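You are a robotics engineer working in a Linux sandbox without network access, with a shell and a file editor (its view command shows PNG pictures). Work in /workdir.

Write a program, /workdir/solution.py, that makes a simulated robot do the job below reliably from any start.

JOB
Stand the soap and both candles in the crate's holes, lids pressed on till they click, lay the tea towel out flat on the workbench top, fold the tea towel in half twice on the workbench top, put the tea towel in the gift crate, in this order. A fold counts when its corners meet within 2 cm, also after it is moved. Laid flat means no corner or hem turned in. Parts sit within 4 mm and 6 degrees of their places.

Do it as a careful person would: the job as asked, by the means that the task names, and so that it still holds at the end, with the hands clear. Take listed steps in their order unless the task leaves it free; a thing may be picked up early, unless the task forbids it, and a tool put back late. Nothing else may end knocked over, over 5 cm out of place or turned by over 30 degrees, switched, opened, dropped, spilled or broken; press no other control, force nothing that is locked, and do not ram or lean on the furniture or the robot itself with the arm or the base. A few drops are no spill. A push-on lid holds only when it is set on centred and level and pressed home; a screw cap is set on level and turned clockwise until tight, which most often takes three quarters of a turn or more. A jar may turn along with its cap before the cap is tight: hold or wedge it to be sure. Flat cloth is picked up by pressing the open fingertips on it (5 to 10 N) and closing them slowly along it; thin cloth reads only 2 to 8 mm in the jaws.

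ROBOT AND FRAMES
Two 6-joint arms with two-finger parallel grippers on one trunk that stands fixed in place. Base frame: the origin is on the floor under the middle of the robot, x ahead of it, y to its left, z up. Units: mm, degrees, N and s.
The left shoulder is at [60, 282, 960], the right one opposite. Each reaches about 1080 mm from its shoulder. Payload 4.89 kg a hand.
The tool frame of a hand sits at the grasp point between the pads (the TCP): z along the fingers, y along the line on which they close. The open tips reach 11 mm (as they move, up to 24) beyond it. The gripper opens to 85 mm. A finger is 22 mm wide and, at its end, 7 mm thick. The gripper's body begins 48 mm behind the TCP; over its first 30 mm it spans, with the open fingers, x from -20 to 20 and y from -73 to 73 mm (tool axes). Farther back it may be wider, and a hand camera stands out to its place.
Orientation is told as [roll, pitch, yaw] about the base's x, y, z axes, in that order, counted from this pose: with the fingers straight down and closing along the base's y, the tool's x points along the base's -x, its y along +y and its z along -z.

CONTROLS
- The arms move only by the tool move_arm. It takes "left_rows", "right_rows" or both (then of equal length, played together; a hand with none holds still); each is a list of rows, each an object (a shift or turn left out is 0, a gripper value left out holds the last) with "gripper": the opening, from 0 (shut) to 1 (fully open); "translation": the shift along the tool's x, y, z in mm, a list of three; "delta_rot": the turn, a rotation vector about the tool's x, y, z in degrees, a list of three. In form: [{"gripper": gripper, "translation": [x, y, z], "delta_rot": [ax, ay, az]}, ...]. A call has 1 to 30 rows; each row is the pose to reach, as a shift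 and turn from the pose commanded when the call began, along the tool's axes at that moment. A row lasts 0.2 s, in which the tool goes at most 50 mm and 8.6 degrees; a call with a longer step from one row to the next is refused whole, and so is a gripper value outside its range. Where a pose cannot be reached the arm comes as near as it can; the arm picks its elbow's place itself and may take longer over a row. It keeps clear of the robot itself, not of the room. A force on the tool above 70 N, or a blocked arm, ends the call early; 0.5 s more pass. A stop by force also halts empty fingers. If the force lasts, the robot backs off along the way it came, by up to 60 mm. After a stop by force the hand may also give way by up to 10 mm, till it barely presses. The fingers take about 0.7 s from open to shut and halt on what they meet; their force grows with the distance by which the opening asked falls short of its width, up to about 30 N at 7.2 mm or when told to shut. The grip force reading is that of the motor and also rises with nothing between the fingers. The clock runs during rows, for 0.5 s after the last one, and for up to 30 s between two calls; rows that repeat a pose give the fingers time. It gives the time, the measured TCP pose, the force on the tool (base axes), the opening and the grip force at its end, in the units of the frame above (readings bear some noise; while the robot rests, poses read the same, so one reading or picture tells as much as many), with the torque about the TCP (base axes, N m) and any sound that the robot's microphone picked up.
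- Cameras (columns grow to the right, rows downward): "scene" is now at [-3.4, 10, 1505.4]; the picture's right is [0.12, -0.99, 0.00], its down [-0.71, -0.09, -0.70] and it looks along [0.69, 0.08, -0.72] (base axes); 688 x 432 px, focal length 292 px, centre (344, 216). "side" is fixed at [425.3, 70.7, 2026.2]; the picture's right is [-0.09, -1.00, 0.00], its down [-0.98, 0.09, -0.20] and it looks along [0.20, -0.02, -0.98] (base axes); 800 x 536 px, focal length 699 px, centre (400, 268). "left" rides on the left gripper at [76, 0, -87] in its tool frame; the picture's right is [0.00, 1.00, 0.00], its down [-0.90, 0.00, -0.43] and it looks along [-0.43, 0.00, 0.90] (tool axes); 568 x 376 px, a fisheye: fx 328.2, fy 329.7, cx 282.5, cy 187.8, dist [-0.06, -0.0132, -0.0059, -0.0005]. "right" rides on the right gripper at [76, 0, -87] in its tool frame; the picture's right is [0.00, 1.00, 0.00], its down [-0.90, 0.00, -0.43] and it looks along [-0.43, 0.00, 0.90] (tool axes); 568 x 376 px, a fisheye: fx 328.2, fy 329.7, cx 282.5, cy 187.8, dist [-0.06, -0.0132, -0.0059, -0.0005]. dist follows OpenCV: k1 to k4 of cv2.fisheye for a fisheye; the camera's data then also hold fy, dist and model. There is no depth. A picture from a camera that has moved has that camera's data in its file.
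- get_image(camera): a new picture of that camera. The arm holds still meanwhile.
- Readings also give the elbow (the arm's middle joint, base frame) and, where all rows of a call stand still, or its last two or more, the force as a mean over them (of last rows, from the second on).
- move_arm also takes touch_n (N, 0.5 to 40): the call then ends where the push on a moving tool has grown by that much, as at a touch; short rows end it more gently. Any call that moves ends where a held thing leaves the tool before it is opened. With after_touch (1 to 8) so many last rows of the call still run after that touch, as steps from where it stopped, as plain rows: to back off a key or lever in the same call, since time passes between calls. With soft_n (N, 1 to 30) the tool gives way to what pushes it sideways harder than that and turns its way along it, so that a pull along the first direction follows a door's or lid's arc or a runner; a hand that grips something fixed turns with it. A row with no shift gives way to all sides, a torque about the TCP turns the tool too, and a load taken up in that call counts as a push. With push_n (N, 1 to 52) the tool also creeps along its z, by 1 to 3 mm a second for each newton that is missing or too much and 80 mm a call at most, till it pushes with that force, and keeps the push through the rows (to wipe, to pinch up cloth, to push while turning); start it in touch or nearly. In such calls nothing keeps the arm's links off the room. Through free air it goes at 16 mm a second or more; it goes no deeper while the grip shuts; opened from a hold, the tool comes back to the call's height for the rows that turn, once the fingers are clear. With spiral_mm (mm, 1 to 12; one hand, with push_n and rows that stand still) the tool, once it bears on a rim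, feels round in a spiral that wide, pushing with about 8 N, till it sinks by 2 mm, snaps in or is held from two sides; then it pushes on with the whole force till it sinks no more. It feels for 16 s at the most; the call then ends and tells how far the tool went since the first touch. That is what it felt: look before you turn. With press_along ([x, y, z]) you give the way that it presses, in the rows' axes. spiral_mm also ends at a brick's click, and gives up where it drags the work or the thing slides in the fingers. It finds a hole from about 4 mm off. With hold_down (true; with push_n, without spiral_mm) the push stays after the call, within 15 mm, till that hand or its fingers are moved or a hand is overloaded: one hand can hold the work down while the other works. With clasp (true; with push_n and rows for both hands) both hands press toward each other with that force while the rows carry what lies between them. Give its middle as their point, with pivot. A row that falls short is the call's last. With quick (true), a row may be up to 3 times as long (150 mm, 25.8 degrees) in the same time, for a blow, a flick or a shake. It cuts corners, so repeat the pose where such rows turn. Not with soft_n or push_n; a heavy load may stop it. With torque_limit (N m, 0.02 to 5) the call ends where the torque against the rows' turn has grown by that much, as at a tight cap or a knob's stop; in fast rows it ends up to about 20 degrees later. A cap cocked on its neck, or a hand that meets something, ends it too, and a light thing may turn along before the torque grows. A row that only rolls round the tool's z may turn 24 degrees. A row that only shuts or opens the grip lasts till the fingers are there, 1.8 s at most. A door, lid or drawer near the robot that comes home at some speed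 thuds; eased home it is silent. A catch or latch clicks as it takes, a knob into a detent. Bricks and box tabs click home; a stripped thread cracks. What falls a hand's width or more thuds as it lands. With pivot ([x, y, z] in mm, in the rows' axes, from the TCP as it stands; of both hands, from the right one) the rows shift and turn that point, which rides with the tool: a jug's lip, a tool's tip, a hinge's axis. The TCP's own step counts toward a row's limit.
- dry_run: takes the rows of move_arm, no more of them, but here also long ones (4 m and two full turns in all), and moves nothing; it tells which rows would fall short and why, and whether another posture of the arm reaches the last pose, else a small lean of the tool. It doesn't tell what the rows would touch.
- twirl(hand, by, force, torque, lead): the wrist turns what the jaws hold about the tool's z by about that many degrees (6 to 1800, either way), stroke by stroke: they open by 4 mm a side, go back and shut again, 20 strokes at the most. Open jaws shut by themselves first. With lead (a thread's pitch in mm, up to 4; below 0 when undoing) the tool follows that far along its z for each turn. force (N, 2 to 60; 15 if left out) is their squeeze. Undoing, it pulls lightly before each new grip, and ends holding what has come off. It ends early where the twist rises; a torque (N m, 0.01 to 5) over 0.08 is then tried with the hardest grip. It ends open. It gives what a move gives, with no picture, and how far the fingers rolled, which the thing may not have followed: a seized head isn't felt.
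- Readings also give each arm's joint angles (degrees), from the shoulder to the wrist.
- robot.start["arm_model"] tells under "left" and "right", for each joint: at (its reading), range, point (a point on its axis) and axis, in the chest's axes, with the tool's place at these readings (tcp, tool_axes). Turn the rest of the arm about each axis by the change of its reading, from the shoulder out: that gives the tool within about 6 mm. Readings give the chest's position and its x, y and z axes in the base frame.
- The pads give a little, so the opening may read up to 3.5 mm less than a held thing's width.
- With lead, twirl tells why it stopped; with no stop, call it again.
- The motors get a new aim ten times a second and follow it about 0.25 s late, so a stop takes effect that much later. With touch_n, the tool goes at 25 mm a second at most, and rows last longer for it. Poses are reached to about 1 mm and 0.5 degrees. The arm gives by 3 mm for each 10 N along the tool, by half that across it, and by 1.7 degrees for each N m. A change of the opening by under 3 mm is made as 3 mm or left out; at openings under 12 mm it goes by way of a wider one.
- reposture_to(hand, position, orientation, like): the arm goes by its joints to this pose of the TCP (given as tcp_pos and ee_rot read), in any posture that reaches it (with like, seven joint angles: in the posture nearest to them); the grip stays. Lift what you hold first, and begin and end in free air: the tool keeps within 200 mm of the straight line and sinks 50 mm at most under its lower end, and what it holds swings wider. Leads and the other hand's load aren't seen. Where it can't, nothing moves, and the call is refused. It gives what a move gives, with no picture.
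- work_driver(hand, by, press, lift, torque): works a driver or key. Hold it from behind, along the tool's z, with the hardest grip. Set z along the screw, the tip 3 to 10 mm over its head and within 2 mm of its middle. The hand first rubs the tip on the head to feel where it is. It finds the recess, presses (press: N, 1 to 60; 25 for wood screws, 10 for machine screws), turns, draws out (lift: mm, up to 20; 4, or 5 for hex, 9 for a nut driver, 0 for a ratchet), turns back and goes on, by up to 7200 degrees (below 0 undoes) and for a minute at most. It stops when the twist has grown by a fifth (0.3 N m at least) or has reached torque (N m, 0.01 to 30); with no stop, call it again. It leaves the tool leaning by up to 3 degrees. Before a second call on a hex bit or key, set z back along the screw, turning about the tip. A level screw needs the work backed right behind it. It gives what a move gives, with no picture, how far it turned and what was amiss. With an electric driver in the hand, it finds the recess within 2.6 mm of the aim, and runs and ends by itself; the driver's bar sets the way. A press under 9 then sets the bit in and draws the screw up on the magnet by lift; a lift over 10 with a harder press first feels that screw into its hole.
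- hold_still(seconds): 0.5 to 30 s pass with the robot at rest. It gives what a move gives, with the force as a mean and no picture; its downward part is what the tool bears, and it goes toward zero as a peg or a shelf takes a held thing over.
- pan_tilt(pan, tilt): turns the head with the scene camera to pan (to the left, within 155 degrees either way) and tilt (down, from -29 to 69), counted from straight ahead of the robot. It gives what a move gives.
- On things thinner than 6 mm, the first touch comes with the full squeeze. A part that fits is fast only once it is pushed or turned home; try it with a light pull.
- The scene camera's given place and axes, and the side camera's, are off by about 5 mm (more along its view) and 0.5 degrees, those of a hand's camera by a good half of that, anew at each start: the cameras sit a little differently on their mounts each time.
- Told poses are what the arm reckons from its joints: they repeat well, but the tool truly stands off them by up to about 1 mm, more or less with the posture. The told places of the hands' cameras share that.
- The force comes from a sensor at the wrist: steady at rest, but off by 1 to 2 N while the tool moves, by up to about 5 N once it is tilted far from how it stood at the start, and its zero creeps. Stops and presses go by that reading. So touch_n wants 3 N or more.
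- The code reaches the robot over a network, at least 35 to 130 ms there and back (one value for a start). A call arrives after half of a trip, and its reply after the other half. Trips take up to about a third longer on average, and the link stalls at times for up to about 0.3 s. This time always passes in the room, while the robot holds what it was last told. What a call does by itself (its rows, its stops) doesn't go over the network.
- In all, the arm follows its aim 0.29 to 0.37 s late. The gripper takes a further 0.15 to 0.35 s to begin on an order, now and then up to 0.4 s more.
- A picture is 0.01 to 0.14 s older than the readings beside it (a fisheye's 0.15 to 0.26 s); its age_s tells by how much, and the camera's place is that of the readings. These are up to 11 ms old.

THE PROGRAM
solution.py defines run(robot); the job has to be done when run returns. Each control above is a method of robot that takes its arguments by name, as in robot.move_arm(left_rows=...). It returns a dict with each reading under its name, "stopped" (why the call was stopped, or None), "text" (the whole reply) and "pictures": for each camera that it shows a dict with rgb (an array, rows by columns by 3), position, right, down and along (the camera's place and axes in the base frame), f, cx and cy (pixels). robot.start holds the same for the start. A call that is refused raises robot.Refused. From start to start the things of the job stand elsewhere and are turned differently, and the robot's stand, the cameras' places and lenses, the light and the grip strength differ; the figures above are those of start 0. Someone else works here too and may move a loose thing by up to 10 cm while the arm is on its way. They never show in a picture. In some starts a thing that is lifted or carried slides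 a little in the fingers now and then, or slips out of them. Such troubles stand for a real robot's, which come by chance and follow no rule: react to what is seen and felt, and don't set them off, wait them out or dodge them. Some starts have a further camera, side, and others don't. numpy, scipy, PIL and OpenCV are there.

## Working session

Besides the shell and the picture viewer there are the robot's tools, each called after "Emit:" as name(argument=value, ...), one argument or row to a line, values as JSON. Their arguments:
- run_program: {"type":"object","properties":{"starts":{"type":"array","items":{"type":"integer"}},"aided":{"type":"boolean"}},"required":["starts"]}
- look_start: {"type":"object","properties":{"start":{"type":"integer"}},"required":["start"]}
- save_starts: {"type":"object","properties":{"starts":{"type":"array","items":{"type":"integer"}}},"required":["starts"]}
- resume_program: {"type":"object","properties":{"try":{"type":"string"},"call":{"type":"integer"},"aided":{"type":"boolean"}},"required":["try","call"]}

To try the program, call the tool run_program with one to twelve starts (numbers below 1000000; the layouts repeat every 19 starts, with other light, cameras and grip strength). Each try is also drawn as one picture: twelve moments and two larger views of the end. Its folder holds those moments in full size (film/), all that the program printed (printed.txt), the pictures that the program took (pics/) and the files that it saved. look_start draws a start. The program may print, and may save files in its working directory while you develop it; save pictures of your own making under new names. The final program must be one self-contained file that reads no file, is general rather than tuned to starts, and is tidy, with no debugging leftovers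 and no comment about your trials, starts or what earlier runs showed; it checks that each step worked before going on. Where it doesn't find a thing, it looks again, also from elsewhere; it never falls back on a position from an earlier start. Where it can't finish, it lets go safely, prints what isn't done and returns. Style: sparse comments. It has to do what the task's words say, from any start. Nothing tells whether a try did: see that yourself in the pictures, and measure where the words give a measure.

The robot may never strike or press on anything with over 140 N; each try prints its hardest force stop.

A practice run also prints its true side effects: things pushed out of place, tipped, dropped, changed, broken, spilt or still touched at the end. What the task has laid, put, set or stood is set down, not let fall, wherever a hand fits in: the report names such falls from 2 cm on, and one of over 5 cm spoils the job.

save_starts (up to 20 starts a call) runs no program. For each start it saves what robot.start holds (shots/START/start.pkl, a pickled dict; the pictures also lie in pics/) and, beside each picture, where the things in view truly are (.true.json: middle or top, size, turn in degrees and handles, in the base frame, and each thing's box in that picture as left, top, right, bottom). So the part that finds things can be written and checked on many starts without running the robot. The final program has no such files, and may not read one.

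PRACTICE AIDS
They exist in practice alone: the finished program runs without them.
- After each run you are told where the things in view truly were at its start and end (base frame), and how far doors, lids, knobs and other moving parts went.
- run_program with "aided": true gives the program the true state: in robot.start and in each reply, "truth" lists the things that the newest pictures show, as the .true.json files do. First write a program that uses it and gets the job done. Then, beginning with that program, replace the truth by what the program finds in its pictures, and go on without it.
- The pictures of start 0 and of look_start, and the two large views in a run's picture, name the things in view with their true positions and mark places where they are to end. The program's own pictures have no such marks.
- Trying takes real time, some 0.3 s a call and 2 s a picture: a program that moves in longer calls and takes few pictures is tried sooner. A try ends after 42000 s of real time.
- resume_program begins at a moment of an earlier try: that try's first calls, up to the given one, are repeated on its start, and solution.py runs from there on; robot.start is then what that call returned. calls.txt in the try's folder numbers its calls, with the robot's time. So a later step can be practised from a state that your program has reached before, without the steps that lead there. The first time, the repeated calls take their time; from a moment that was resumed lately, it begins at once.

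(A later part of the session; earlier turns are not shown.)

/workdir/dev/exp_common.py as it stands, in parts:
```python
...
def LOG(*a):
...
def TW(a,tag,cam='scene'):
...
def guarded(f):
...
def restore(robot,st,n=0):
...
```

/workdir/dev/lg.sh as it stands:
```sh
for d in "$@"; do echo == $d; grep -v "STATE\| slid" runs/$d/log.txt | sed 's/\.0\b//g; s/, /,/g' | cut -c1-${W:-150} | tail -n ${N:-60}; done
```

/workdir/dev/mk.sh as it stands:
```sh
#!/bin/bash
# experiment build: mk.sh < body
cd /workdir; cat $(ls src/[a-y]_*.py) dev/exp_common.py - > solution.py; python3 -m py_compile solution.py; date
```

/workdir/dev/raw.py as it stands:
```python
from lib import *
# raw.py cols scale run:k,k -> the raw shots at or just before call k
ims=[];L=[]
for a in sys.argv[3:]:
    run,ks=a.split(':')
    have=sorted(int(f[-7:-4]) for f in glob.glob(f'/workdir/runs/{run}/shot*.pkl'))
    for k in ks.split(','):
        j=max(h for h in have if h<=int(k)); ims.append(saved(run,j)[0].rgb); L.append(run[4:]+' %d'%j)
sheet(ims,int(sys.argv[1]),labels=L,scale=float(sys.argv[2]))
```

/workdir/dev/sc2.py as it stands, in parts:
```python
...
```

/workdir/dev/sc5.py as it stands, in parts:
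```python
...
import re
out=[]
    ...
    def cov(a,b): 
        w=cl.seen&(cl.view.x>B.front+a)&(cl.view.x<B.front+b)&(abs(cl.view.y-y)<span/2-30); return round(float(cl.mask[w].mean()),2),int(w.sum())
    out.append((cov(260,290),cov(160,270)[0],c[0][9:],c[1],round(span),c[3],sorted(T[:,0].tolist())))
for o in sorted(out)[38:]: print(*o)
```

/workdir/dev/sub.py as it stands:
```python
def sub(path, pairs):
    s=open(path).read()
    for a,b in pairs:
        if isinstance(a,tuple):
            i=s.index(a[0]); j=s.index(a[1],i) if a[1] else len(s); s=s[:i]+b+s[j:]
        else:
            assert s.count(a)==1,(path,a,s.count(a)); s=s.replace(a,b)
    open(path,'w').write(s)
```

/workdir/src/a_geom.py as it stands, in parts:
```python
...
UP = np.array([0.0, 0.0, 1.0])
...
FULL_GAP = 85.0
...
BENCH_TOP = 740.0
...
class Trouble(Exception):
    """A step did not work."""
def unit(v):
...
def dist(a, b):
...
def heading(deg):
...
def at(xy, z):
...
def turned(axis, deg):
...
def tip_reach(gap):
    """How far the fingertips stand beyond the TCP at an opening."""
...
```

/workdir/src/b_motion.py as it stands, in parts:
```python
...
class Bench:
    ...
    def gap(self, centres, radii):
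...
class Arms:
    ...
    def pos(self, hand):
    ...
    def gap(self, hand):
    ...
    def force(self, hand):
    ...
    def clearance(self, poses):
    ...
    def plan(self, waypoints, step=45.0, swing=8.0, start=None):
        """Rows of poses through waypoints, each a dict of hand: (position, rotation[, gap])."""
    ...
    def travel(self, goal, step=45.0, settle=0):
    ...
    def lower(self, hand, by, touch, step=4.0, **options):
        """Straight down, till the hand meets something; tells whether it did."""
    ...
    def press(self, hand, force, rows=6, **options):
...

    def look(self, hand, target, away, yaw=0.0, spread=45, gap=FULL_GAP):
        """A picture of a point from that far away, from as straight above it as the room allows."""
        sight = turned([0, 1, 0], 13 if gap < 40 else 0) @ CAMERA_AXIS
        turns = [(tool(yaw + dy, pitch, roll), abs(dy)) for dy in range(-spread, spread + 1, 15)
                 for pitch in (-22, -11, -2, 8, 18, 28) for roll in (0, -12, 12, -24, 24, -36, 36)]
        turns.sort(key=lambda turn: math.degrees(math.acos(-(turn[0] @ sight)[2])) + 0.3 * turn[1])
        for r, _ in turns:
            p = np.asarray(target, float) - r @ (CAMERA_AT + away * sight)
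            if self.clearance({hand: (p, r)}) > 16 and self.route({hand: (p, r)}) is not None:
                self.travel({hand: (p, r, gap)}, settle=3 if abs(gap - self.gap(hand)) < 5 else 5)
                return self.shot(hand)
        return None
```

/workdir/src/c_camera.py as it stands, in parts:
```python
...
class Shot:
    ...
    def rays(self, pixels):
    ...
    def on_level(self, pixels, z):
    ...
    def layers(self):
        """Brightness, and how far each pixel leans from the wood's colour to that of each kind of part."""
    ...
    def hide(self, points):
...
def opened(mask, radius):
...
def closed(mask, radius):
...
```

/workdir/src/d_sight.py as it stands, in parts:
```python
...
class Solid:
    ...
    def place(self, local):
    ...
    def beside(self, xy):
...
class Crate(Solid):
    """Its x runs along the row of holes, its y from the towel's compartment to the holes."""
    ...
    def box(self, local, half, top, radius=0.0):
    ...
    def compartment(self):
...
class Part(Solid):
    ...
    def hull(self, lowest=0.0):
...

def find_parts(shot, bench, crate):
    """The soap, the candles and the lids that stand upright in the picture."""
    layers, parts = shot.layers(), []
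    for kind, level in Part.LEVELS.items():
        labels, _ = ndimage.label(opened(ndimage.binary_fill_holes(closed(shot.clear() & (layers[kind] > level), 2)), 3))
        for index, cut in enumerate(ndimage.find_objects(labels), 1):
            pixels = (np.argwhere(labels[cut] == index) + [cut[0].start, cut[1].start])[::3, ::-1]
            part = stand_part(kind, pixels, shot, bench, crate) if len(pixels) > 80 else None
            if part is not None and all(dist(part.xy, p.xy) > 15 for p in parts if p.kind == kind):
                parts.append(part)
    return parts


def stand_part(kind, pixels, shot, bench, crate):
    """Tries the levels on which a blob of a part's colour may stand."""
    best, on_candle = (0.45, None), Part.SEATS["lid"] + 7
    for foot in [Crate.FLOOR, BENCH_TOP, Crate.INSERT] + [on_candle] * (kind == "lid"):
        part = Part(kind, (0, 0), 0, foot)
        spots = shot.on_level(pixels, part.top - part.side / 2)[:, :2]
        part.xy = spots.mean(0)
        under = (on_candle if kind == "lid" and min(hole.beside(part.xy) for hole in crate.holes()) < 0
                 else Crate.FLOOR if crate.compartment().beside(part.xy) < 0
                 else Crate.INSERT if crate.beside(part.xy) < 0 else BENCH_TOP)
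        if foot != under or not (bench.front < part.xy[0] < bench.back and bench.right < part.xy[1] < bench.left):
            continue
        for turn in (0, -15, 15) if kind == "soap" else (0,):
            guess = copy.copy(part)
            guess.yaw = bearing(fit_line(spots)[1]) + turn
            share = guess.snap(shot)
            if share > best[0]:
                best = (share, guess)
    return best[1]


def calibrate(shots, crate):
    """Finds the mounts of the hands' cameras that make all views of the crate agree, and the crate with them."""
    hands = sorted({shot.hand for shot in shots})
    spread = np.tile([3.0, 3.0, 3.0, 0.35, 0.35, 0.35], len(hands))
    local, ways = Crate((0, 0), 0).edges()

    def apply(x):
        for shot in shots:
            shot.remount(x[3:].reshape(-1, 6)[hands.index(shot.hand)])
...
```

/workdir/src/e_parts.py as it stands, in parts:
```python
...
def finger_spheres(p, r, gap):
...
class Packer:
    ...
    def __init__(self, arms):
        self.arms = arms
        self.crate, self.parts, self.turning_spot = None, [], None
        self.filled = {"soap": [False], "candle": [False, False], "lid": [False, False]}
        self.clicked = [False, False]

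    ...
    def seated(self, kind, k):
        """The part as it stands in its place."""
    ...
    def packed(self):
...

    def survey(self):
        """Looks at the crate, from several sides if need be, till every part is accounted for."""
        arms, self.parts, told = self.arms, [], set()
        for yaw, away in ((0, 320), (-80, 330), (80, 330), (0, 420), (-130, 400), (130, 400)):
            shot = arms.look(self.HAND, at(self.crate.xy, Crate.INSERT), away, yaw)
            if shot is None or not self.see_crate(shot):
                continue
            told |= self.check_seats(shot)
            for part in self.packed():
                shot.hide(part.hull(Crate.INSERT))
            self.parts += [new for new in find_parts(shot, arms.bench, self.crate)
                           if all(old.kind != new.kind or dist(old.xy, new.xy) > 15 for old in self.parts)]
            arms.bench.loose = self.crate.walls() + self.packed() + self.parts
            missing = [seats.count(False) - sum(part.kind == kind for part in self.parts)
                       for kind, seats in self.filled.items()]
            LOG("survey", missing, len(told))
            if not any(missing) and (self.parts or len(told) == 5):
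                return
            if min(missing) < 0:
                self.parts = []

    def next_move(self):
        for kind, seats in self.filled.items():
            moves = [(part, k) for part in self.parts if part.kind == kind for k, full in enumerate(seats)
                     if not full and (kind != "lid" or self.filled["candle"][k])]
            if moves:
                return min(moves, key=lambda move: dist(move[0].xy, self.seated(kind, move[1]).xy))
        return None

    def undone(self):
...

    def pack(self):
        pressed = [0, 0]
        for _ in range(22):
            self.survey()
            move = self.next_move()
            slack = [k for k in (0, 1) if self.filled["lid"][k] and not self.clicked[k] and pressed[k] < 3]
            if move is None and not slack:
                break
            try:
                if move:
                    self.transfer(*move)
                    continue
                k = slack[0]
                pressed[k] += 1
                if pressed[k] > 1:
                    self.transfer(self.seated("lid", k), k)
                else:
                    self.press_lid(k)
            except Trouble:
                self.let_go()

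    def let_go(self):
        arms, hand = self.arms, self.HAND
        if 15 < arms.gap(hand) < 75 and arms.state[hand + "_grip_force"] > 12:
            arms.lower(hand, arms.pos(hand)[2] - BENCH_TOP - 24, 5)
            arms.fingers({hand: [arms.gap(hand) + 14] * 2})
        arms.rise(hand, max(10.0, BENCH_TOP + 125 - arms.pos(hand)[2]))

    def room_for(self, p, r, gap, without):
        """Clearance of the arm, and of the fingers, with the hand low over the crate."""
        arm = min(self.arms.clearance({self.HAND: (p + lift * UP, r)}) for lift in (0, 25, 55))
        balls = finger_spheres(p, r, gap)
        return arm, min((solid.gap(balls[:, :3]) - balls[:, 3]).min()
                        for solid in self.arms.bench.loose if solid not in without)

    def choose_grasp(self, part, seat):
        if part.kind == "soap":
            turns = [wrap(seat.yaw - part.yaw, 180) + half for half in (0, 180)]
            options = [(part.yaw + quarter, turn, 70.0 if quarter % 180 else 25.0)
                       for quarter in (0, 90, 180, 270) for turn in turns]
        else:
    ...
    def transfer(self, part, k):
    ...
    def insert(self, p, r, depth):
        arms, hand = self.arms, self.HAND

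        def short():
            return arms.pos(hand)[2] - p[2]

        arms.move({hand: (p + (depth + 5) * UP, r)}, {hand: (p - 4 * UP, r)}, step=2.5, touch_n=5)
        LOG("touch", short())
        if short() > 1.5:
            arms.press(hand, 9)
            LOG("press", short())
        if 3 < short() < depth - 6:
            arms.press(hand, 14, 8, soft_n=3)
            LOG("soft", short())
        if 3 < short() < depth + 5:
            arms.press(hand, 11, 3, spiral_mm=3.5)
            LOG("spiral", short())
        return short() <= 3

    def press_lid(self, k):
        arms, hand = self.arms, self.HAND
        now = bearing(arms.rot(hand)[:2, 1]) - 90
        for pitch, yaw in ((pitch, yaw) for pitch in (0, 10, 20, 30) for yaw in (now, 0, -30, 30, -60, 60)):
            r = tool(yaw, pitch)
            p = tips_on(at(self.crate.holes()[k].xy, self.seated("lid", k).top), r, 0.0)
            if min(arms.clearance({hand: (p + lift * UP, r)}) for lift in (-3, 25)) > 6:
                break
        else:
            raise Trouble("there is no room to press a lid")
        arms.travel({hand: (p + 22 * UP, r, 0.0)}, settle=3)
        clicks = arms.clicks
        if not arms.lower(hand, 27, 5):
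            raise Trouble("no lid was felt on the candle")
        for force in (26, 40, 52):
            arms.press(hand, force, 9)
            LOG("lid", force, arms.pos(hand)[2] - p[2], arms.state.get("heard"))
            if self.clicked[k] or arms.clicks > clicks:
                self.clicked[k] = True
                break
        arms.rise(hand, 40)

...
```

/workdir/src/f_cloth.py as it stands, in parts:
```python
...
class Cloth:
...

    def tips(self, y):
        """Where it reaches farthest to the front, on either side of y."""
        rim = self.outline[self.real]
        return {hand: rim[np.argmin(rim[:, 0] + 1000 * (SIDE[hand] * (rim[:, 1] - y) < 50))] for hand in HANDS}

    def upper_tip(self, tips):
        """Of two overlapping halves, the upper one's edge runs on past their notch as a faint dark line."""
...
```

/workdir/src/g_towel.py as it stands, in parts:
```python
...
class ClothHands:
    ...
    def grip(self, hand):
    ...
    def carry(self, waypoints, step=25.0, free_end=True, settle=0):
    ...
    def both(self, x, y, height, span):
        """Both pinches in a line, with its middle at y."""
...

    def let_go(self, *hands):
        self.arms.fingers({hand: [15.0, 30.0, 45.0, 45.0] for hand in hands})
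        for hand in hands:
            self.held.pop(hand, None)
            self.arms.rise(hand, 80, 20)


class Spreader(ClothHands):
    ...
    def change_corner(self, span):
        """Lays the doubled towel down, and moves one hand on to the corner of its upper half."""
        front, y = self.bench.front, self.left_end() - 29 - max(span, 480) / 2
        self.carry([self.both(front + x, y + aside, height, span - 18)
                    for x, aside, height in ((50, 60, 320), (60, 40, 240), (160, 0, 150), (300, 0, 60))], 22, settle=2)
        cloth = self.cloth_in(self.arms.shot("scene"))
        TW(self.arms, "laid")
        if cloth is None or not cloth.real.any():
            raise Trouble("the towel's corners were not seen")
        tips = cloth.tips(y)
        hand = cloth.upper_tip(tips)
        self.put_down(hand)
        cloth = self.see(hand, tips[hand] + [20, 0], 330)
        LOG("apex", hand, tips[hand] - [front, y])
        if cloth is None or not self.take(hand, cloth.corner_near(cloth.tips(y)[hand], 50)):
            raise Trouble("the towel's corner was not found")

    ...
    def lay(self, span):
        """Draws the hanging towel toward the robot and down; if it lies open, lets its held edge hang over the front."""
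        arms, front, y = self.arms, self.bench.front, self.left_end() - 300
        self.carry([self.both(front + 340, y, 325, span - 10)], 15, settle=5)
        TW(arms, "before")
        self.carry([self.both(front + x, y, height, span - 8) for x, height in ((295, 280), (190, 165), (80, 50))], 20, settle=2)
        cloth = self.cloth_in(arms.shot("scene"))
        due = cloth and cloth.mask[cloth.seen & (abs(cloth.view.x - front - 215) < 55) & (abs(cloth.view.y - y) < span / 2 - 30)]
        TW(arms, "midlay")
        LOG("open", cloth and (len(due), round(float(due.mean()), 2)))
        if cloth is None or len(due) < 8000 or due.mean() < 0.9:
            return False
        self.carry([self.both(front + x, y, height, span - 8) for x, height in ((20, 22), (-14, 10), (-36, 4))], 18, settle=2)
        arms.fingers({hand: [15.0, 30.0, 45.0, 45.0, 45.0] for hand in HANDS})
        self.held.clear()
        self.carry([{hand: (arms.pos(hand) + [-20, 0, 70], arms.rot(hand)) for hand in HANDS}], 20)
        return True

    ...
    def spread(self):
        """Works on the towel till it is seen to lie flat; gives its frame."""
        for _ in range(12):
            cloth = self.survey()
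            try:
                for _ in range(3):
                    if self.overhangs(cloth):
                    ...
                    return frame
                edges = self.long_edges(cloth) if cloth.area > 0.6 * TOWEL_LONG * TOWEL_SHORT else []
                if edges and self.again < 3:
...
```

```bash
cd /workdir/dev; python3 - <<'E'
from sub import sub
sub('sc5.py',[(("    out.append((cov","for o in"),'''    rows=abs(cl.view.x[:,0]-B.front-285)<45
    cols=(cl.seen&(cl.light>np.median(cl.light[cl.mask])-1.0))[rows].all(0)&(abs(cl.view.y[0]-y)<span/2-10)
    far=240+cl.mask[rows][:,cols].sum(0)
    if cov(160,270)[0]>0.88: out.append((round(np.percentile(far,3)),round(np.percentile(far,97)),len(far),c[0][9:],c[1],round(span),c[3],sorted(T[:,0].tolist())))
'''),("[38:]","")])
E
python3 sc5.py
```

```text
242 329 200 12 1247 360 0.5 [92, 150, 216, 364]
244 315 323 11 492 470 0.6 [80, 83, 206, 315]
248 320 279 11 278 403 0.6 [43, 67, 168, 270]
261 276 273 17 231 419 0.5 [80, 98, 212, 268]
261 292 281 13 1161 445 0.6 [47, 66, 204, 293]
261 311 297 17 413 441 0.6 [72, 82, 184, 298]
266 322 280 12 2040 419 0.6 [26, 80, 178, 274]
270 317 305 12 488 438 0.6 [64, 66, 206, 312]
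274 315 330 16 253 448 0.7 [76, 83, 249, 307]
276 312 312 15 614 439 0.6 [50, 82, 234, 300]
280 284 282 14 160 447 0.7 [65, 66, 286, 289]
280 308 258 17 162 412 0.7 [72, 100, 256, 294]
281 310 309 13 911 464 0.7 [75, 78, 268, 318]
283 289 322 9 737 472 0.7 [80, 98, 278, 282]
283 300 328 12 1549 478 0.7 [58, 72, 270, 282]
285 300 298 18 295 442 0.7 [65, 84, 289, 289]
289 310 202 13 793 354 0.5 [70, 78, 250, 309]
296 314 311 11 344 463 0.8 [87, 93, 286, 314]
300 315 291 9 652 430 0.7 [80, 84, 264, 284]
300 329 249 12 313 397 0.6 [84, 94, 250, 284]
302 315 321 10 142 446 0.7 [67, 69, 280, 295]
303 309 339 10 314 456 0.7 [71, 72, 296, 298]
303 320 288 7 228 432 0.8 [75, 91, 288, 329]
303 323 253 9 482 397 0.7 [76, 82, 284, 294]
304 313 311 13 1243 465 0.7 [78, 81, 298, 300]
304 316 309 17 320 446 0.7 [68, 80, 280, 296]
309 317 311 10 189 464 0.8 [74, 77, 306, 306]
309 320 316 15 328 441 0.8 [74, 92, 294, 304]
311 321 310 17 491 446 0.7 [76, 78, 294, 294]
312 327 306 12 1614 465 0.8 [82, 90, 296, 302]
314 329 317 15 444 440 0.7 [74, 94, 274, 310]
316 318 309 13 967 464 0.8 [68, 70, 307, 316]
317 321 317 9 690 467 0.8 [76, 86, 282, 284]
318 322 268 13 704 438 0.7 [67, 70, 284, 315]
318 324 290 8 204 447 0.8 [64, 76, 290, 306]
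319 329 272 12 570 415 0.7 [56, 66, 276, 282]
323 329 303 12 862 434 0.8 [66, 72, 298, 314]
329 329 218 12 724 377 0.7 [68, 78, 254, 312]
329 329 223 12 1321 380 0.7 [76, 80, 250, 326]
329 329 279 16 170 408 0.8 [66, 82, 298, 311]
329 329 317 9 529 469 0.8 [70, 80, 296, 314]
```

```bash
cd /workdir/dev; sed -n '17,23p;28,47p' ../runs/032_start7/calls.txt | cut -c1-160 | tr '\n' ';'; python3 raw.py 4 0.7 032_start7:16,24,30,40,48 032_start9:16,24,32 2>&1 | tail -1; grep -l "slipped out" ../runs/0*/log.txt | while read f; do echo $f $(grep -c "soap slipped" $f) $(grep -c "candle slipped" $f) $(grep -c "lid slipped" $f) $(grep -c "towel slipped" $f); done | awk '$2+$3+$4>0'
```

```text
17 38.3 s move_arm;18 38.3 s get_image;19 41.5 s move_arm;20 43.4 s move_arm;21 44.9 s move_arm;22 45.8 s move_arm;23 49.4 s move_arm;28 57.8 s move_arm;29 61.2 s move_arm;30 61.3 s get_image;31 64.5 s move_arm;32 66.4 s move_arm;33 68.7 s move_arm;34 85.6 s move_arm;35 89.3 s move_arm;36 90.7 s move_arm;37 92.2 s move_arm;38 93.5 s move_arm;39 97.0 s move_arm;40 97.0 s get_image;41 100.4 s move_arm;42 100.5 s get_image;43 103.4 s move_arm;44 105.3 s move_arm;45 107.2 s move_arm;46 108.2 s move_arm;47 111.9 s move_arm;../runs/013_start13/log.txt 2 0 0 0
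../runs/031_start0/log.txt 0 0 1 0
../runs/031_start1/log.txt 0 0 1 1
../runs/031_start6/log.txt 0 1 0 1
../runs/032_start7/log.txt 2 0 0 0
../runs/032_start9/log.txt 1 0 0 1
```

View /workdir/viz/m.png

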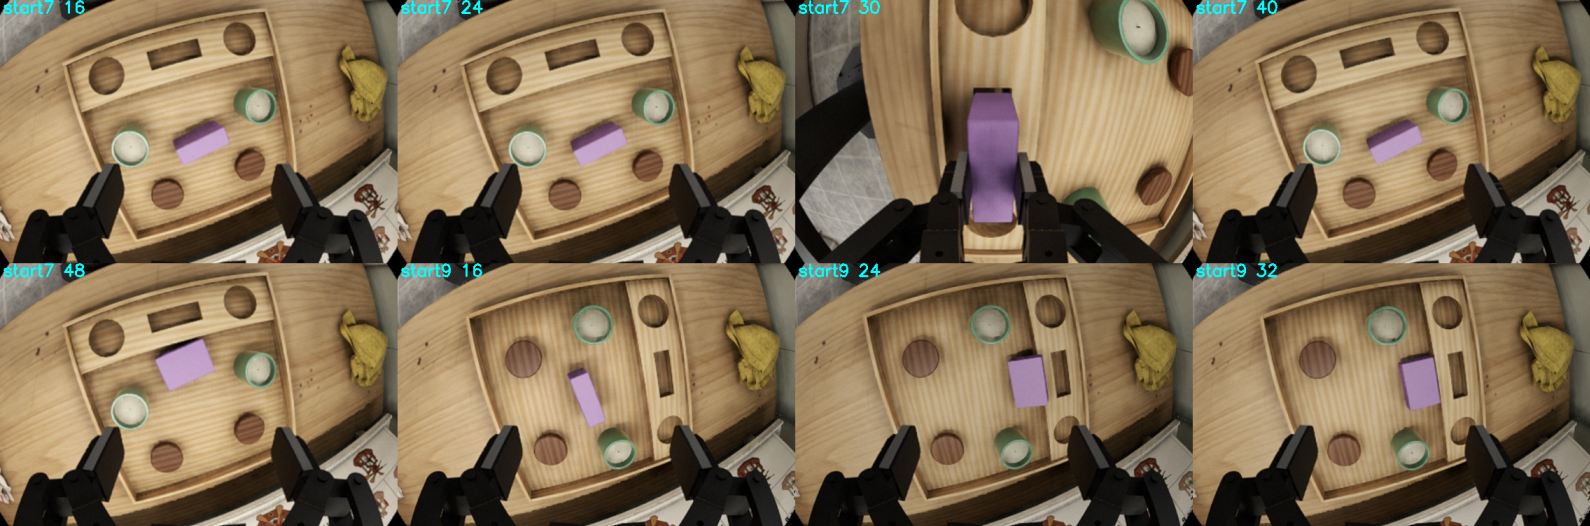

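```bash
cd /workdir/dev; python3 - <<'E'
from sub import sub
sub('../src/b_motion.py',[
('''    def look(self, hand, target, away, yaw=0.0, spread=45, gap=FULL_GAP):
        """A picture of a point from that far away, from as straight above it as the room allows."""''',
'''    def look(self, hand, target, away, yaw=0.0, spread=45, gap=FULL_GAP, side=UP):
        """A picture of a point from that far away, from as nearly that side as the room allows."""'''),
("math.degrees(math.acos(-(turn[0] @ sight)[2]))","math.degrees(math.acos(-0.999 * unit(side) @ turn[0] @ sight))")])
sub('../src/d_sight.py',[
(("def find_parts(","def stand_part("),'''def patches(shot, kind):
    """The pixels of each patch that has the colour of a kind of part."""
    coloured = shot.clear() & (shot.layers()[kind] > Part.LEVELS[kind])
    labels, _ = ndimage.label(opened(ndimage.binary_fill_holes(closed(coloured, 2)), 3))
    found = [(np.argwhere(labels[cut] == index) + [cut[0].start, cut[1].start])[:, ::-1]
             for index, cut in enumerate(ndimage.find_objects(labels), 1)]
    return [pixels for pixels in found if len(pixels) > 240]


def find_parts(shot, bench, crate):
    """The soap, the candles and the lids that stand upright in the picture."""
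    parts = []
    for kind in Part.LEVELS:
        for pixels in patches(shot, kind):
            part = stand_part(kind, pixels[::3], shot, bench, crate)
            if part is not None and all(dist(part.xy, p.xy) > 15 for p in parts if p.kind == kind):
                parts.append(part)
    return parts


'''),
("def calibrate(shots, crate):",'''class Fallen:
    """A part in any pose, fitted to its outlines in pictures from several sides; its z is its own up."""

    WAYS = np.array([heading(turn) for turn in range(0, 360, 15)]).T

    def __init__(self, kind, near, shots):
        part = Part(kind, (0, 0), 0, 0)
        rim = part.rim(8)[0] if part.radius else part.half * [(1, 1), (1, -1), (-1, 1), (-1, -1)]
        rings = ((1, 20), (1, 12), (0.85, 0)) if kind == "lid" else ((1, 48), (1, 0))
        self.shape = np.array([at(scale * xy, z - part.height / 2) for scale, z in rings for xy in rim])
        views = [(shot, min(found, key=lambda pixels: dist(pixels.mean(0), shot.pixels(near))))
                 for shot in shots for found in [patches(shot, kind)] if found]
        if len(views) < 2:
            raise Trouble(f"the {kind} was not seen from two sides")
        across = [np.eye(3) - np.outer(ray, ray) for ray in (shot.rays(pixels.mean(0)) for shot, pixels in views)]
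        middle = np.linalg.solve(sum(across), sum(a @ shot.origin for a, (shot, _) in zip(across, views)))
        bounds = np.concatenate([(pixels @ self.WAYS).max(0) for _, pixels in views])

        def misses(x):
            points = x[:3] + Rotation.from_rotvec(x[3:]).apply(self.shape)
            return np.concatenate([(shot.pixels(points) @ self.WAYS).max(0) for shot, _ in views]) - bounds

        guesses = [np.concatenate([middle, turn]) for turn in Rotation.random(400, 0).as_rotvec()]
        fit = min((optimize.least_squares(misses, x, loss="soft_l1", x_scale=[10, 10, 10, 0.4, 0.4, 0.4], max_nfev=30)
                   for x in sorted(guesses, key=lambda x: abs(misses(x)).sum())[:16]), key=lambda fit: fit.cost)
        self.miss = np.median(abs(fit.fun))
        if self.miss > 3:
            raise Trouble(f"the {kind} was not made out")
        self.middle, self.axes = fit.x[:3], Rotation.from_rotvec(fit.x[3:]).as_matrix()
        if kind == "soap" and self.axes[2, 2] < 0 or kind == "candle" and sum(map(self.wax_on_top, shots)) < 0:
            self.axes = self.axes * [1, -1, -1]

    def wax_on_top(self, shot):
        facing = unit(shot.origin - self.middle) @ self.axes[:, 2]
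        spots = self.middle + [self.axes @ at(9 * heading(turn), 22 * np.sign(facing)) for turn in range(0, 360, 45)]
        return facing * (0.5 - ndimage.map_coordinates(shot.layers()["candle"], shot.pixels(spots).T[::-1], order=1).mean())


def calibrate(shots, crate):''')])
sub('../src/e_parts.py',[
("        arms, self.parts, told = self.arms, [], set()\n","        arms, self.parts, self.shots, told = self.arms, [], [], set()\n"),
("self.crate, self.parts, self.turning_spot = None, [], None","self.crate, self.parts, self.shots, self.turning_spot = None, [], [], None"),
("""            for part in self.packed():
                shot.hide(part.hull(Crate.INSERT))
""","""            self.shots.append(self.without_packed(shot))
"""),
("    def survey(self):\n","""    def without_packed(self, shot):
        for part in self.packed():
            shot.hide(part.hull(Crate.INSERT))
        return shot

    def survey(self):
"""),
("    def next_move(self):","    def next_move(self, doubtful):"),
("""            if moves:
                return min(moves""","""            if moves and kind not in doubtful:
                return min(moves"""),
(("    def pack(self):","    def let_go("),'''    def pack(self):
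        """Puts in the parts that stand ready; then it sees to those that gave trouble or lie about."""
        pressed, doubtful = [0, 0], set()
        for _ in range(26):
            self.survey()
            move = self.next_move(doubtful)
            slack = [k for k in (0, 1) if self.filled["lid"][k] and not self.clicked[k] and pressed[k] < 3]
            missing = [kind for kind, seats in self.filled.items() if not all(seats)]
            try:
                if move:
                    doubtful.add(move[0].kind)
                    self.transfer(*move)
                    doubtful.remove(move[0].kind)
                elif slack:
                    pressed[slack[0]] += 1
                    if pressed[slack[0]] > 1:
                        self.transfer(self.seated("lid", slack[0]), slack[0])
                    else:
                        self.press_lid(slack[0])
                elif missing:
                    doubtful.discard(missing[0])
                    self.stand_up(missing[0])
                else:
                    return
            except Trouble:
                self.let_go()

    def find_fallen(self, kind):
        """Of the loose parts of a kind the one that leans most."""
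        spots = []
        for shot in self.shots:
            for pixels in patches(shot, kind):
                spot = shot.on_level(pixels.mean(0), Crate.INSERT)
                if self.crate.beside(spot) < 120 and spot[0] < self.arms.bench.ledge and all(dist(spot, s) > 40 for s in spots):
                    spots.append(spot)
        found = []
        for spot in sorted(spots, key=self.crate.beside)[:3]:
            shots = [self.arms.look(self.HAND, spot, 260, side=side) for side in ((0, -0.6, 1), (-0.7, 0, 1), (0, 0.6, 1))]
            with contextlib.suppress(Trouble):
                found.append(Fallen(kind, spot, [self.without_packed(shot) for shot in shots if shot]))
                LOG("fallen", kind, found[-1].middle, 10 * found[-1].axes[:, 2], found[-1].miss)
        if not found:
            raise Trouble(f"the {kind} was not found")
        return min(found, key=lambda fallen: fallen.axes[2, 2])

    def righting(self, fallen, soap):
        """A slanted grip across a fallen part, and the same hand with the part stood up on the compartment's floor."""
        def fit(p, r, gap):
            balls = finger_spheres(p, r, gap)
            fingers = min((solid.gap(balls[:, :3]) - balls[:, 3]).min() for solid in (*solids, *floors))
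            return fingers > 0.5 and min(arms.clearance({self.HAND: (p - back * r[:, 2], r)}) for back in (0, 60)) > 3

        arms, up, room = self.arms, fallen.axes[:, 2], self.crate.compartment()
        solids = arms.bench.loose
        floors = [self.crate.box((0, 0), (153, 152), Crate.FLOOR), self.crate.box((0, 0), (999, 999), BENCH_TOP)]
        lean = math.degrees(math.acos(np.clip(up[2], -1, 1)))
        hinge = unit(np.cross(up, UP))
        lines = fallen.axes.T[:2] if soap else [turned(up, turn) @ hinge for turn in range(0, 180, 30)]
        grips = []
        for line, way, slant, deep in itertools.product(lines, (1, -1), range(-60, 61, 10), (10, 6, 2)):
            width, z = np.ptp(fallen.shape @ fallen.axes.T @ line), turned(line, slant) @ unit(line * line[2] - UP)
            r = np.column_stack([np.cross(way * line, z), way * line, z])
            p = fallen.middle + (deep - tip_reach(width)) * z
            if abs(line[2]) < 0.6 and fit(p, r, min(FULL_GAP, width + 16)):
                grips.append((p, r, width, 10 - deep))
        spots = [room.place(local) for local in itertools.product((0, -70, 70), (0, -40, 40))]
        spots = [xy for xy in spots if min(solid.beside(xy) for solid in solids) > 55]
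        for by in (min(lean, 120), min(lean, 90), lean / 2, 0):
            tip = turned(hinge, by)
            height = Crate.FLOOR - (fallen.shape @ (tip @ fallen.axes)[2]).min()
            for p, r, width, _ in sorted(grips, key=lambda grip: max(grip[1][2, 2], (tip @ grip[1])[2, 2]) + grip[3] / 50)[:24]:
                for yaw, xy in itertools.product(sorted(range(-150, 181, 30), key=abs), spots):
                    turn = turned(UP, yaw) @ tip
                    end = at(xy, height) + turn @ (p - fallen.middle), turn @ r
                    if fit(*end, min(FULL_GAP, width + 12)) and self.swing_over((p, r), end):
                        return (p, r), end, width
        raise Trouble("there is no room to stand a part up")

    def swing_over(self, start, end):
        """Waypoints from one low pose to another, if they are clear."""
        way = [{self.HAND: (at(p, z), r)} for (p, r), z in ((start, Crate.RIM + 85), (end, Crate.RIM + 85), (end, end[0][2] + 12))]
        return way if min(map(self.arms.clearance, self.arms.plan(way, start={self.HAND: start}))) > 3 else None

    def stand_up(self, kind):
        arms, hand = self.arms, self.HAND
        fallen = self.find_fallen(kind)
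        same = [part for part in self.parts if part.kind == kind and dist(part.xy, fallen.middle[:2]) < 30]
        if same and fallen.axes[2, 2] > 0.985:
            return
        arms.bench.loose = [solid for solid in arms.bench.loose if solid not in same]
        (p, r), end, width = self.righting(fallen, kind == "soap")
        LOG("right", width, 10 * r[:, 2], 10 * end[1][:, 2], end[0])
        arms.travel({hand: (p - 60 * r[:, 2], r, min(FULL_GAP, width + 16))}, settle=3)
        if arms.move({hand: (p, r)}, step=5, touch_n=6) and dist(arms.pos(hand), p) > 4:
            raise Trouble(f"something is in the way of the {kind}")
        arms.fingers({hand: [max(0.0, width - 12)] * 3})
        if abs(arms.gap(hand) - width) > 9 or arms.move(*self.swing_over((p, r), end), step=18, swing=6):
            raise Trouble(f"the {kind} was missed")
        LOG("down", arms.gap(hand), arms.lower(hand, 18, 4, 2.5), arms.pos(hand) - end[0])
        arms.fingers({hand: [arms.gap(hand) + 14] * 2})
        arms.move({hand: (arms.pos(hand) - 60 * end[1][:, 2], end[1])}, step=15)

'''),
(("        if 3 < short() < depth + 5:","    def press_lid"),'''        if max(3, depth - 6) < short() < depth + 9:
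            arms.press(hand, 11, 3, spiral_mm=3.5)
            LOG("spiral", short())
        return short() < max(5, depth - 8)

''')])
sub('../src/g_towel.py',[
(("        due = cloth and","        self.carry([self.both(front + x, y, height, span - 8) for x, height in ((20"),'''        TW(arms, "midlay")
        if cloth is None or not cloth.reaches_back(front + 278, y, span - 20):
            return False
'''),
("""        hand = cloth.upper_tip(tips)
""","""        if dist(*tips.values()) > 390:
            raise Trouble("the towel shows a long edge")
        hand = cloth.upper_tip(tips)
"""),
("cloth.area > 0.6 *","cloth.area > 0.5 *")])
sub('../src/f_cloth.py',[
("    def tips(self, y):",'''    def reaches_back(self, x, y, width):
        """Whether its back edge runs level and beyond x, wherever it is seen over that width about y."""
        rows = abs(self.view.x[:, 0] - x - 7) < 45
        clear = self.seen & (self.light > np.median(self.light[self.mask]) - 1.0)
        beyond = self.mask[rows][:, clear[rows].all(0) & (abs(self.view.y[0] - y) < width / 2)].sum(0) - 38
        LOG("open", len(beyond), np.percentile(beyond, [3, 97]) if len(beyond) else 0)
        return len(beyond) > 150 and max(0, np.percentile(beyond, 97) - 35) <= np.percentile(beyond, 3)

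    def tips(self, y):''')])
E
cd ..; grep -h STATE runs/032_start7/log.txt runs/032_start9/log.txt | cut -c1-260 | sed -n '1p;2p'
```

```text
388 c172 STATE {'bench': (417.0, -528.5), 'crate': [615.3, 265.2, 90.5], 'mounts': {'left': [0.11, 2.13, -1.08, 0.03, 0.24, -0.21], 'right': [-3.06, 1.79, 3.52, -0.1, 0.15, 0.18]}, 'home': [635.7, 140.0, 88.0]}
649 c321 STATE {'bench': (466.5, -479.0), 'crate': [669.2, 309.6, 268.3], 'mounts': {'left': [-0.04, 2.94, -1.22, -0.05, 0.14, -0.11], 'right': [0.27, 2.79, 2.37, -0.27, -0.02, 0.12]}, 'home': [686.9, 232.8, 355.0]}
```

```bash
cd /workdir; cat > /tmp/body.py <<'E'
ST={7:{'bench': (417.0, -528.5), 'crate': [635.7, 140.0, 88.0], 'mounts': {'left': [0.11, 2.13, -1.08, 0.03, 0.24, -0.21], 'right': [-3.06, 1.79, 3.52, -0.1, 0.15, 0.18]}},
9:{'bench': (466.5, -479.0), 'crate': [686.9, 232.8, 355.0], 'mounts': {'left': [-0.04, 2.94, -1.22, -0.05, 0.14, -0.11], 'right': [0.27, 2.79, 2.37, -0.27, -0.02, 0.12]}}}
def main(robot):
    s=7 if robot.start['t']>90 else 9
    a,P=restore(robot,ST[s],{7:48,9:32}[s])
    P.pack(); LOG(P.undone())
run=guarded(main)
E
bash dev/mk.sh < /tmp/body.py
```

```text
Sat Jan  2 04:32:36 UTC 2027
```

Emit:
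resume_program(
  try="032_start9",
  call=32,
  aided=true,
)

```text
start 9: the program ran to its end; ended at 320 s after 126 calls; force stops 0; side effects: none; picture: runs/043_start9/film.png
truly, at the start (base frame, mm): green potted candle middle [597.0, 252.0, 770.0], turned -5.0 degrees; green potted candle middle [780.0, 235.0, 770.0], turned -5.0 degrees; purple soap bar middle [686.0, 217.0, 770.0], turned 3.0 degrees; wooden candle lid middle [610.0, 153.0, 756.0], turned -5.0 degrees; wooden candle lid middle [749.0, 141.0, 756.0], turned -5.0 degrees; tea towel middle [668.0, -346.0, 764.0], its own corners [[649.0, -375.0, 741.0], [758.0, -276.0, 741.0], [639.0, -283.0, 761.0], [532.0, -430.0, 741.0]], 18% lying open; workbench top top [698.0, 110.0, 740.0], turned -90.0 degrees; gift crate top [684.0, 197.0, 746.0], turned -5.0 degrees; ribbon rack leaflet middle [901.0, -110.0, 991.0], turned -90.0 degrees; gift crate middle [687.0, 232.0, 756.0], turned -5.0 degrees; candle pyramid leaflet middle [901.0, 330.0, 991.0], turned -90.0 degrees
truly, at the end (base frame, mm): green potted candle middle [601.0, 348.0, 770.0], turned -6.0 degrees; green potted candle middle [794.0, 332.0, 770.0], turned -5.0 degrees; purple soap bar middle [698.0, 339.0, 770.0], turned -5.0 degrees; wooden candle lid middle [601.0, 348.0, 797.0], turned -5.0 degrees; wooden candle lid middle [794.0, 332.0, 797.0], turned -6.0 degrees; tea towel middle [668.0, -346.0, 764.0], its own corners [[649.0, -375.0, 741.0], [758.0, -276.0, 741.0], [639.0, -283.0, 761.0], [532.0, -430.0, 741.0]], 18% lying open; workbench top top [698.0, 110.0, 740.0], turned -90.0 degrees; gift crate top [685.0, 194.0, 746.0], turned -5.0 degrees; gift crate middle [688.0, 229.0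, 756.0], turned -5.0 degrees; candle pyramid leaflet middle [901.0, 330.0, 991.0], turned -90.0 degrees; ribbon rack leaflet middle [901.0, -110.0, 991.0], turned -90.0 degrees; yellow baby t-shirt middle [728.0, 600.0, 763.0], its own corners (two of the hem, then the upper outer ends) [[784.0, 551.0, 775.0], [632.0, 550.0, 742.0], [714.0, 696.0, 741.0], [803.0, 568.0, 767.0]], the middle of its top edge [795.0, 555.0, 742.0], 25% lying open
```

```bash
cd /workdir; N=300 W=200 bash dev/lg.sh $(ls runs | tail -1) | grep -v survey
```

```text
== 043_start9
90 c47 TROUBLE the soap was missed
111 c58 aim candle 74 [0.9,0.3] -0
115 c59 touch -0.3
153 c77 aim candle 70 [0.8,1] 0.1
156 c78 touch 0.1
179 c90 aim lid 87 [0.7,0.6] -0
182 c91 touch 1.3
190 c96 lid 26 -0.4 snap
228 c113 aim lid 82 [0.9,1] 0.2
231 c114 touch 1.3
240 c119 lid 26 -0.4 snap
273 c136 fallen soap [691,281.3,757.4] [0.9,10,0.5] 1.5
273 c136 right 70 [-1.4,-3.3,-9.3] [-0.3,9.2,-3.9] [684.4,188.6,773.8]
289 c141 down 72 True [-1.3,0.4,10.1]
307 c151 aim soap 47 [0.9,0.5] -0.2
311 c152 touch -0.2
320 c158 []
```

```bash
cd /workdir/dev; ls ../runs/043_start9/film; sed -n '137,146p' ../runs/043_start9/calls.txt | tr '\n' ';'; python3 raw.py 3 0.8 043_start9:132,134,136,145,120,77
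```

```text
00_0s.png
01_20s.png
02_42s.png
03_64s.png
04_87s.png
05_111s.png
06_130s.png
07_156s.png
08_184s.png
09_234s.png
10_278s.png
11_320s.png
137 277.9 s move_arm;138 281.1 s move_arm;139 283.0 s move_arm;140 288.6 s move_arm;141 289.2 s move_arm;142 291.2 s move_arm;143 292.7 s move_arm;144 296.2 s move_arm;145 296.3 s get_image;146 298.3 s move_arm;
```

View /workdir/viz/m.png

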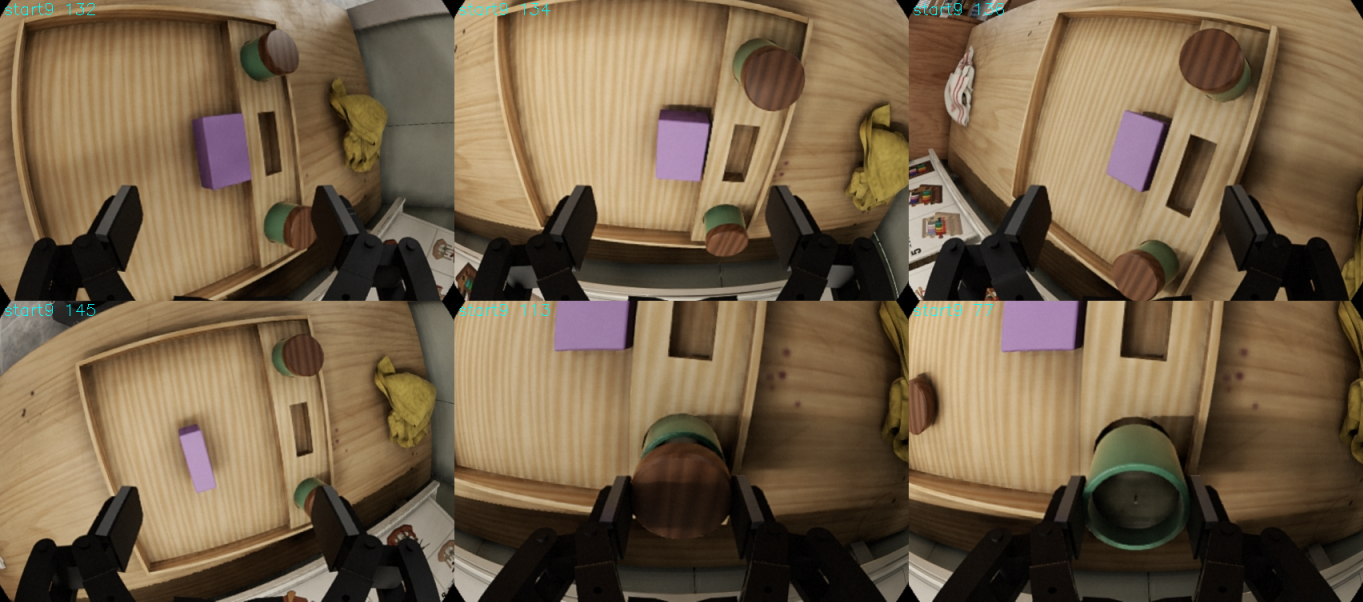

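```bash
cd /workdir/dev; python3 - <<'E'
from sub import sub
sub('../src/e_parts.py',[
("step=18, swing=6):\n            raise Trouble(f\"the {kind} was missed\")","step=18, swing=6, settle=3):\n            raise Trouble(f\"the {kind} was missed\")"),
("""        LOG("down", arms.gap(hand), arms.lower(hand, 18, 4, 2.5), arms.pos(hand) - end[0])
""","""        arms.lower(hand, 16, 6, 2.5)
        LOG("down", arms.gap(hand), arms.pos(hand) - end[0], arms.force(hand))
""")])
E
cd ..; cat > /tmp/body.py <<'E'
ST={'bench': (417.0, -528.5), 'crate': [584.7, 215.2, 2.0], 'mounts': {'left': [-0.41, 2.77, 1.08, 0.04, -0.06, -0.01], 'right': [0,0,0,0,0,0]}}
def main(robot):
    a,P=restore(robot,ST,27)
    real=P.find_fallen
    for kind,ang in (('lid',175),('candle',90)):
        P.survey()
        def fake(kind):
            f=real(kind); Q=turned(f.axes.T@[1,0,0],ang); f.shape=f.shape@Q; f.axes=f.axes@Q
            return f
        P.find_fallen=fake
        try: P.stand_up(kind)
        except Trouble: P.let_go()
    P.find_fallen=real
    LOG('PACK'); P.pack(); LOG(P.undone())
run=guarded(main)
E
grep -h STATE runs/032_start18/log.txt | head -1 | cut -c150-; bash dev/mk.sh < /tmp/body.py
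```

```text
-2.18, 0.23, -0.0, -0.21, 0.06]}, 'home': [583.1, 220.9, 3.9]}
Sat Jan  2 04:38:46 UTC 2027
```

Emit:
resume_program(
  try="032_start18",
  call=27,
  aided=true,
)

```text
start 18: the program ran to its end; ended at 337 s after 139 calls; force stops 0; side effects: none; picture: runs/044_start18/film.png
truly, at the start (base frame, mm): green potted candle middle [490.0, 226.0, 770.0], turned 4.0 degrees; green potted candle middle [674.0, 240.0, 770.0], turned 4.0 degrees; purple soap bar middle [584.0, 206.0, 770.0], turned 12.0 degrees; wooden candle lid middle [519.0, 131.0, 756.0], turned 4.0 degrees; wooden candle lid middle [659.0, 141.0, 756.0], turned 4.0 degrees; tea towel middle [714.0, -426.0, 764.0], its own corners [[699.0, -454.0, 741.0], [810.0, -360.0, 741.0], [671.0, -374.0, 777.0], [566.0, -495.0, 741.0]], 19% lying open; workbench top top [647.0, 60.0, 740.0], turned -90.0 degrees; gift crate top [586.0, 186.0, 746.0], turned 4.0 degrees; candle pyramid leaflet middle [851.0, 280.0, 991.0], turned -90.0 degrees; ribbon rack leaflet middle [851.0, -160.0, 991.0], turned -90.0 degrees; gift crate middle [583.0, 221.0, 756.0], turned 4.0 degrees
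truly, at the end (base frame, mm): green potted candle middle [480.0, 324.0, 770.0], turned -24.0 degrees; green potted candle middle [674.0, 338.0, 770.0], turned 16.0 degrees; purple soap bar middle [576.0, 332.0, 770.0], turned 4.0 degrees; wooden candle lid middle [480.0, 324.0, 797.0], turned 4.0 degrees; wooden candle lid middle [678.0, 338.0, 804.0], turned -77.0 degrees; tea towel middle [714.0, -426.0, 764.0], its own corners [[699.0, -454.0, 741.0], [810.0, -360.0, 741.0], [671.0, -374.0, 777.0], [566.0, -495.0, 741.0]], 19% lying open; workbench top top [647.0, 60.0, 740.0], turned -90.0 degrees; gift crate top [587.0, 186.0, 746.0], turned 4.0 degrees; gift crate middle [584.0, 221.0, 756.0], turned 4.0 degrees; candle pyramid leaflet middle [851.0, 280.0, 991.0], turned -90.0 degrees; yellow baby t-shirt middle [678.0, 550.0, 763.0], its own corners (two of the hem, then the upper outer ends) [[734.0, 502.0, 775.0], [582.0, 500.0, 742.0], [664.0, 646.0, 741.0], [753.0, 519.0, 767.0]], the middle of its top edge [744.0, 505.0, 742.0], 25% lying open
```

```bash
cd /workdir; N=300 W=200 bash dev/lg.sh $(ls runs | tail -1) | grep -v survey
```

```text
== 044_start18
62 c35 fallen lid [659,140.9,753.9] [-0.7,0.2,10] 0.5
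71 c41 fallen lid [519,130.7,754.4] [-0.6,0.2,10] 0.4
71 c41 right 51.3 [3.7,5.3,-7.7] [-4.4,-6.3,-6.4] [591.6,194.4,780.6]
90 c46 down 50.8 [0.7,1.5,1.3] [-1.2,-0.8,1.7]
135 c67 fallen candle [490.4,226.3,771.2] [-0.1,-0.2,10] 0.4
144 c73 fallen candle [674.2,239.8,771.3] [-0,0.1,10] 0.4
144 c73 right 50.2 [0.1,7.7,-6.4] [-3.4,-5.6,-7.6] [588.9,191.3,778.7]
162 c78 down 49.2 [-0.6,-1,5.1] [-1.3,-1.1,0.4]
165 c80 PACK
181 c88 aim candle 44 [1.7,0.5] -0.4
184 c89 touch 16.4
186 c90 press 0.4
203 c100 aim candle 67 [0,0.1] 0
205 c101 touch 16.2
207 c102 press 2.5
224 c112 aim lid 49 [1.2,0.4] -0.4
226 c113 touch 7.3
228 c114 press 7.2
245 c115 spiral 4.2
254 c120 lid 26 6.7 None
256 c121 lid 40 6.6 None
259 c122 lid 52 6.6 None
260 c123 SHORT [[-2,1,-24]] : 0 right_joint angles: [-10.7,-31.7,0,124.6,92.7,90,-10.6] right_elbow: [-158,-372.1,1321.9] left joints allow a turn about the tool's z of: [170,-180] chest position: [0.
275 c131 aim lid 75 [0.2,0.1] 0
277 c132 touch 0.8
287 c137 lid 26 -0.1 snap
301 c145 lid 26 6.5 None
303 c146 lid 40 6.4 None
306 c147 lid 52 6.5 None
307 c148 SHORT [[-1,1,-24]] : 0.1 right_joint angles: [-10.7,-31.7,0,124.6,92.7,90,-10.6] right_elbow: [-158,-372.1,1321.9] left joints allow a turn about the tool's z of: [90,-260] chest position: [-
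318 c154 TROUBLE the lid is not where it was
330 c161 TROUBLE the lid is not where it was
337 c166 ['a lid has not clicked']
```

```bash
cd /workdir/dev; python3 raw.py 4 0.7 044_start18:50,82,88,93,100,106,112,126,141,152,154,166
```

```text
(no output)
```

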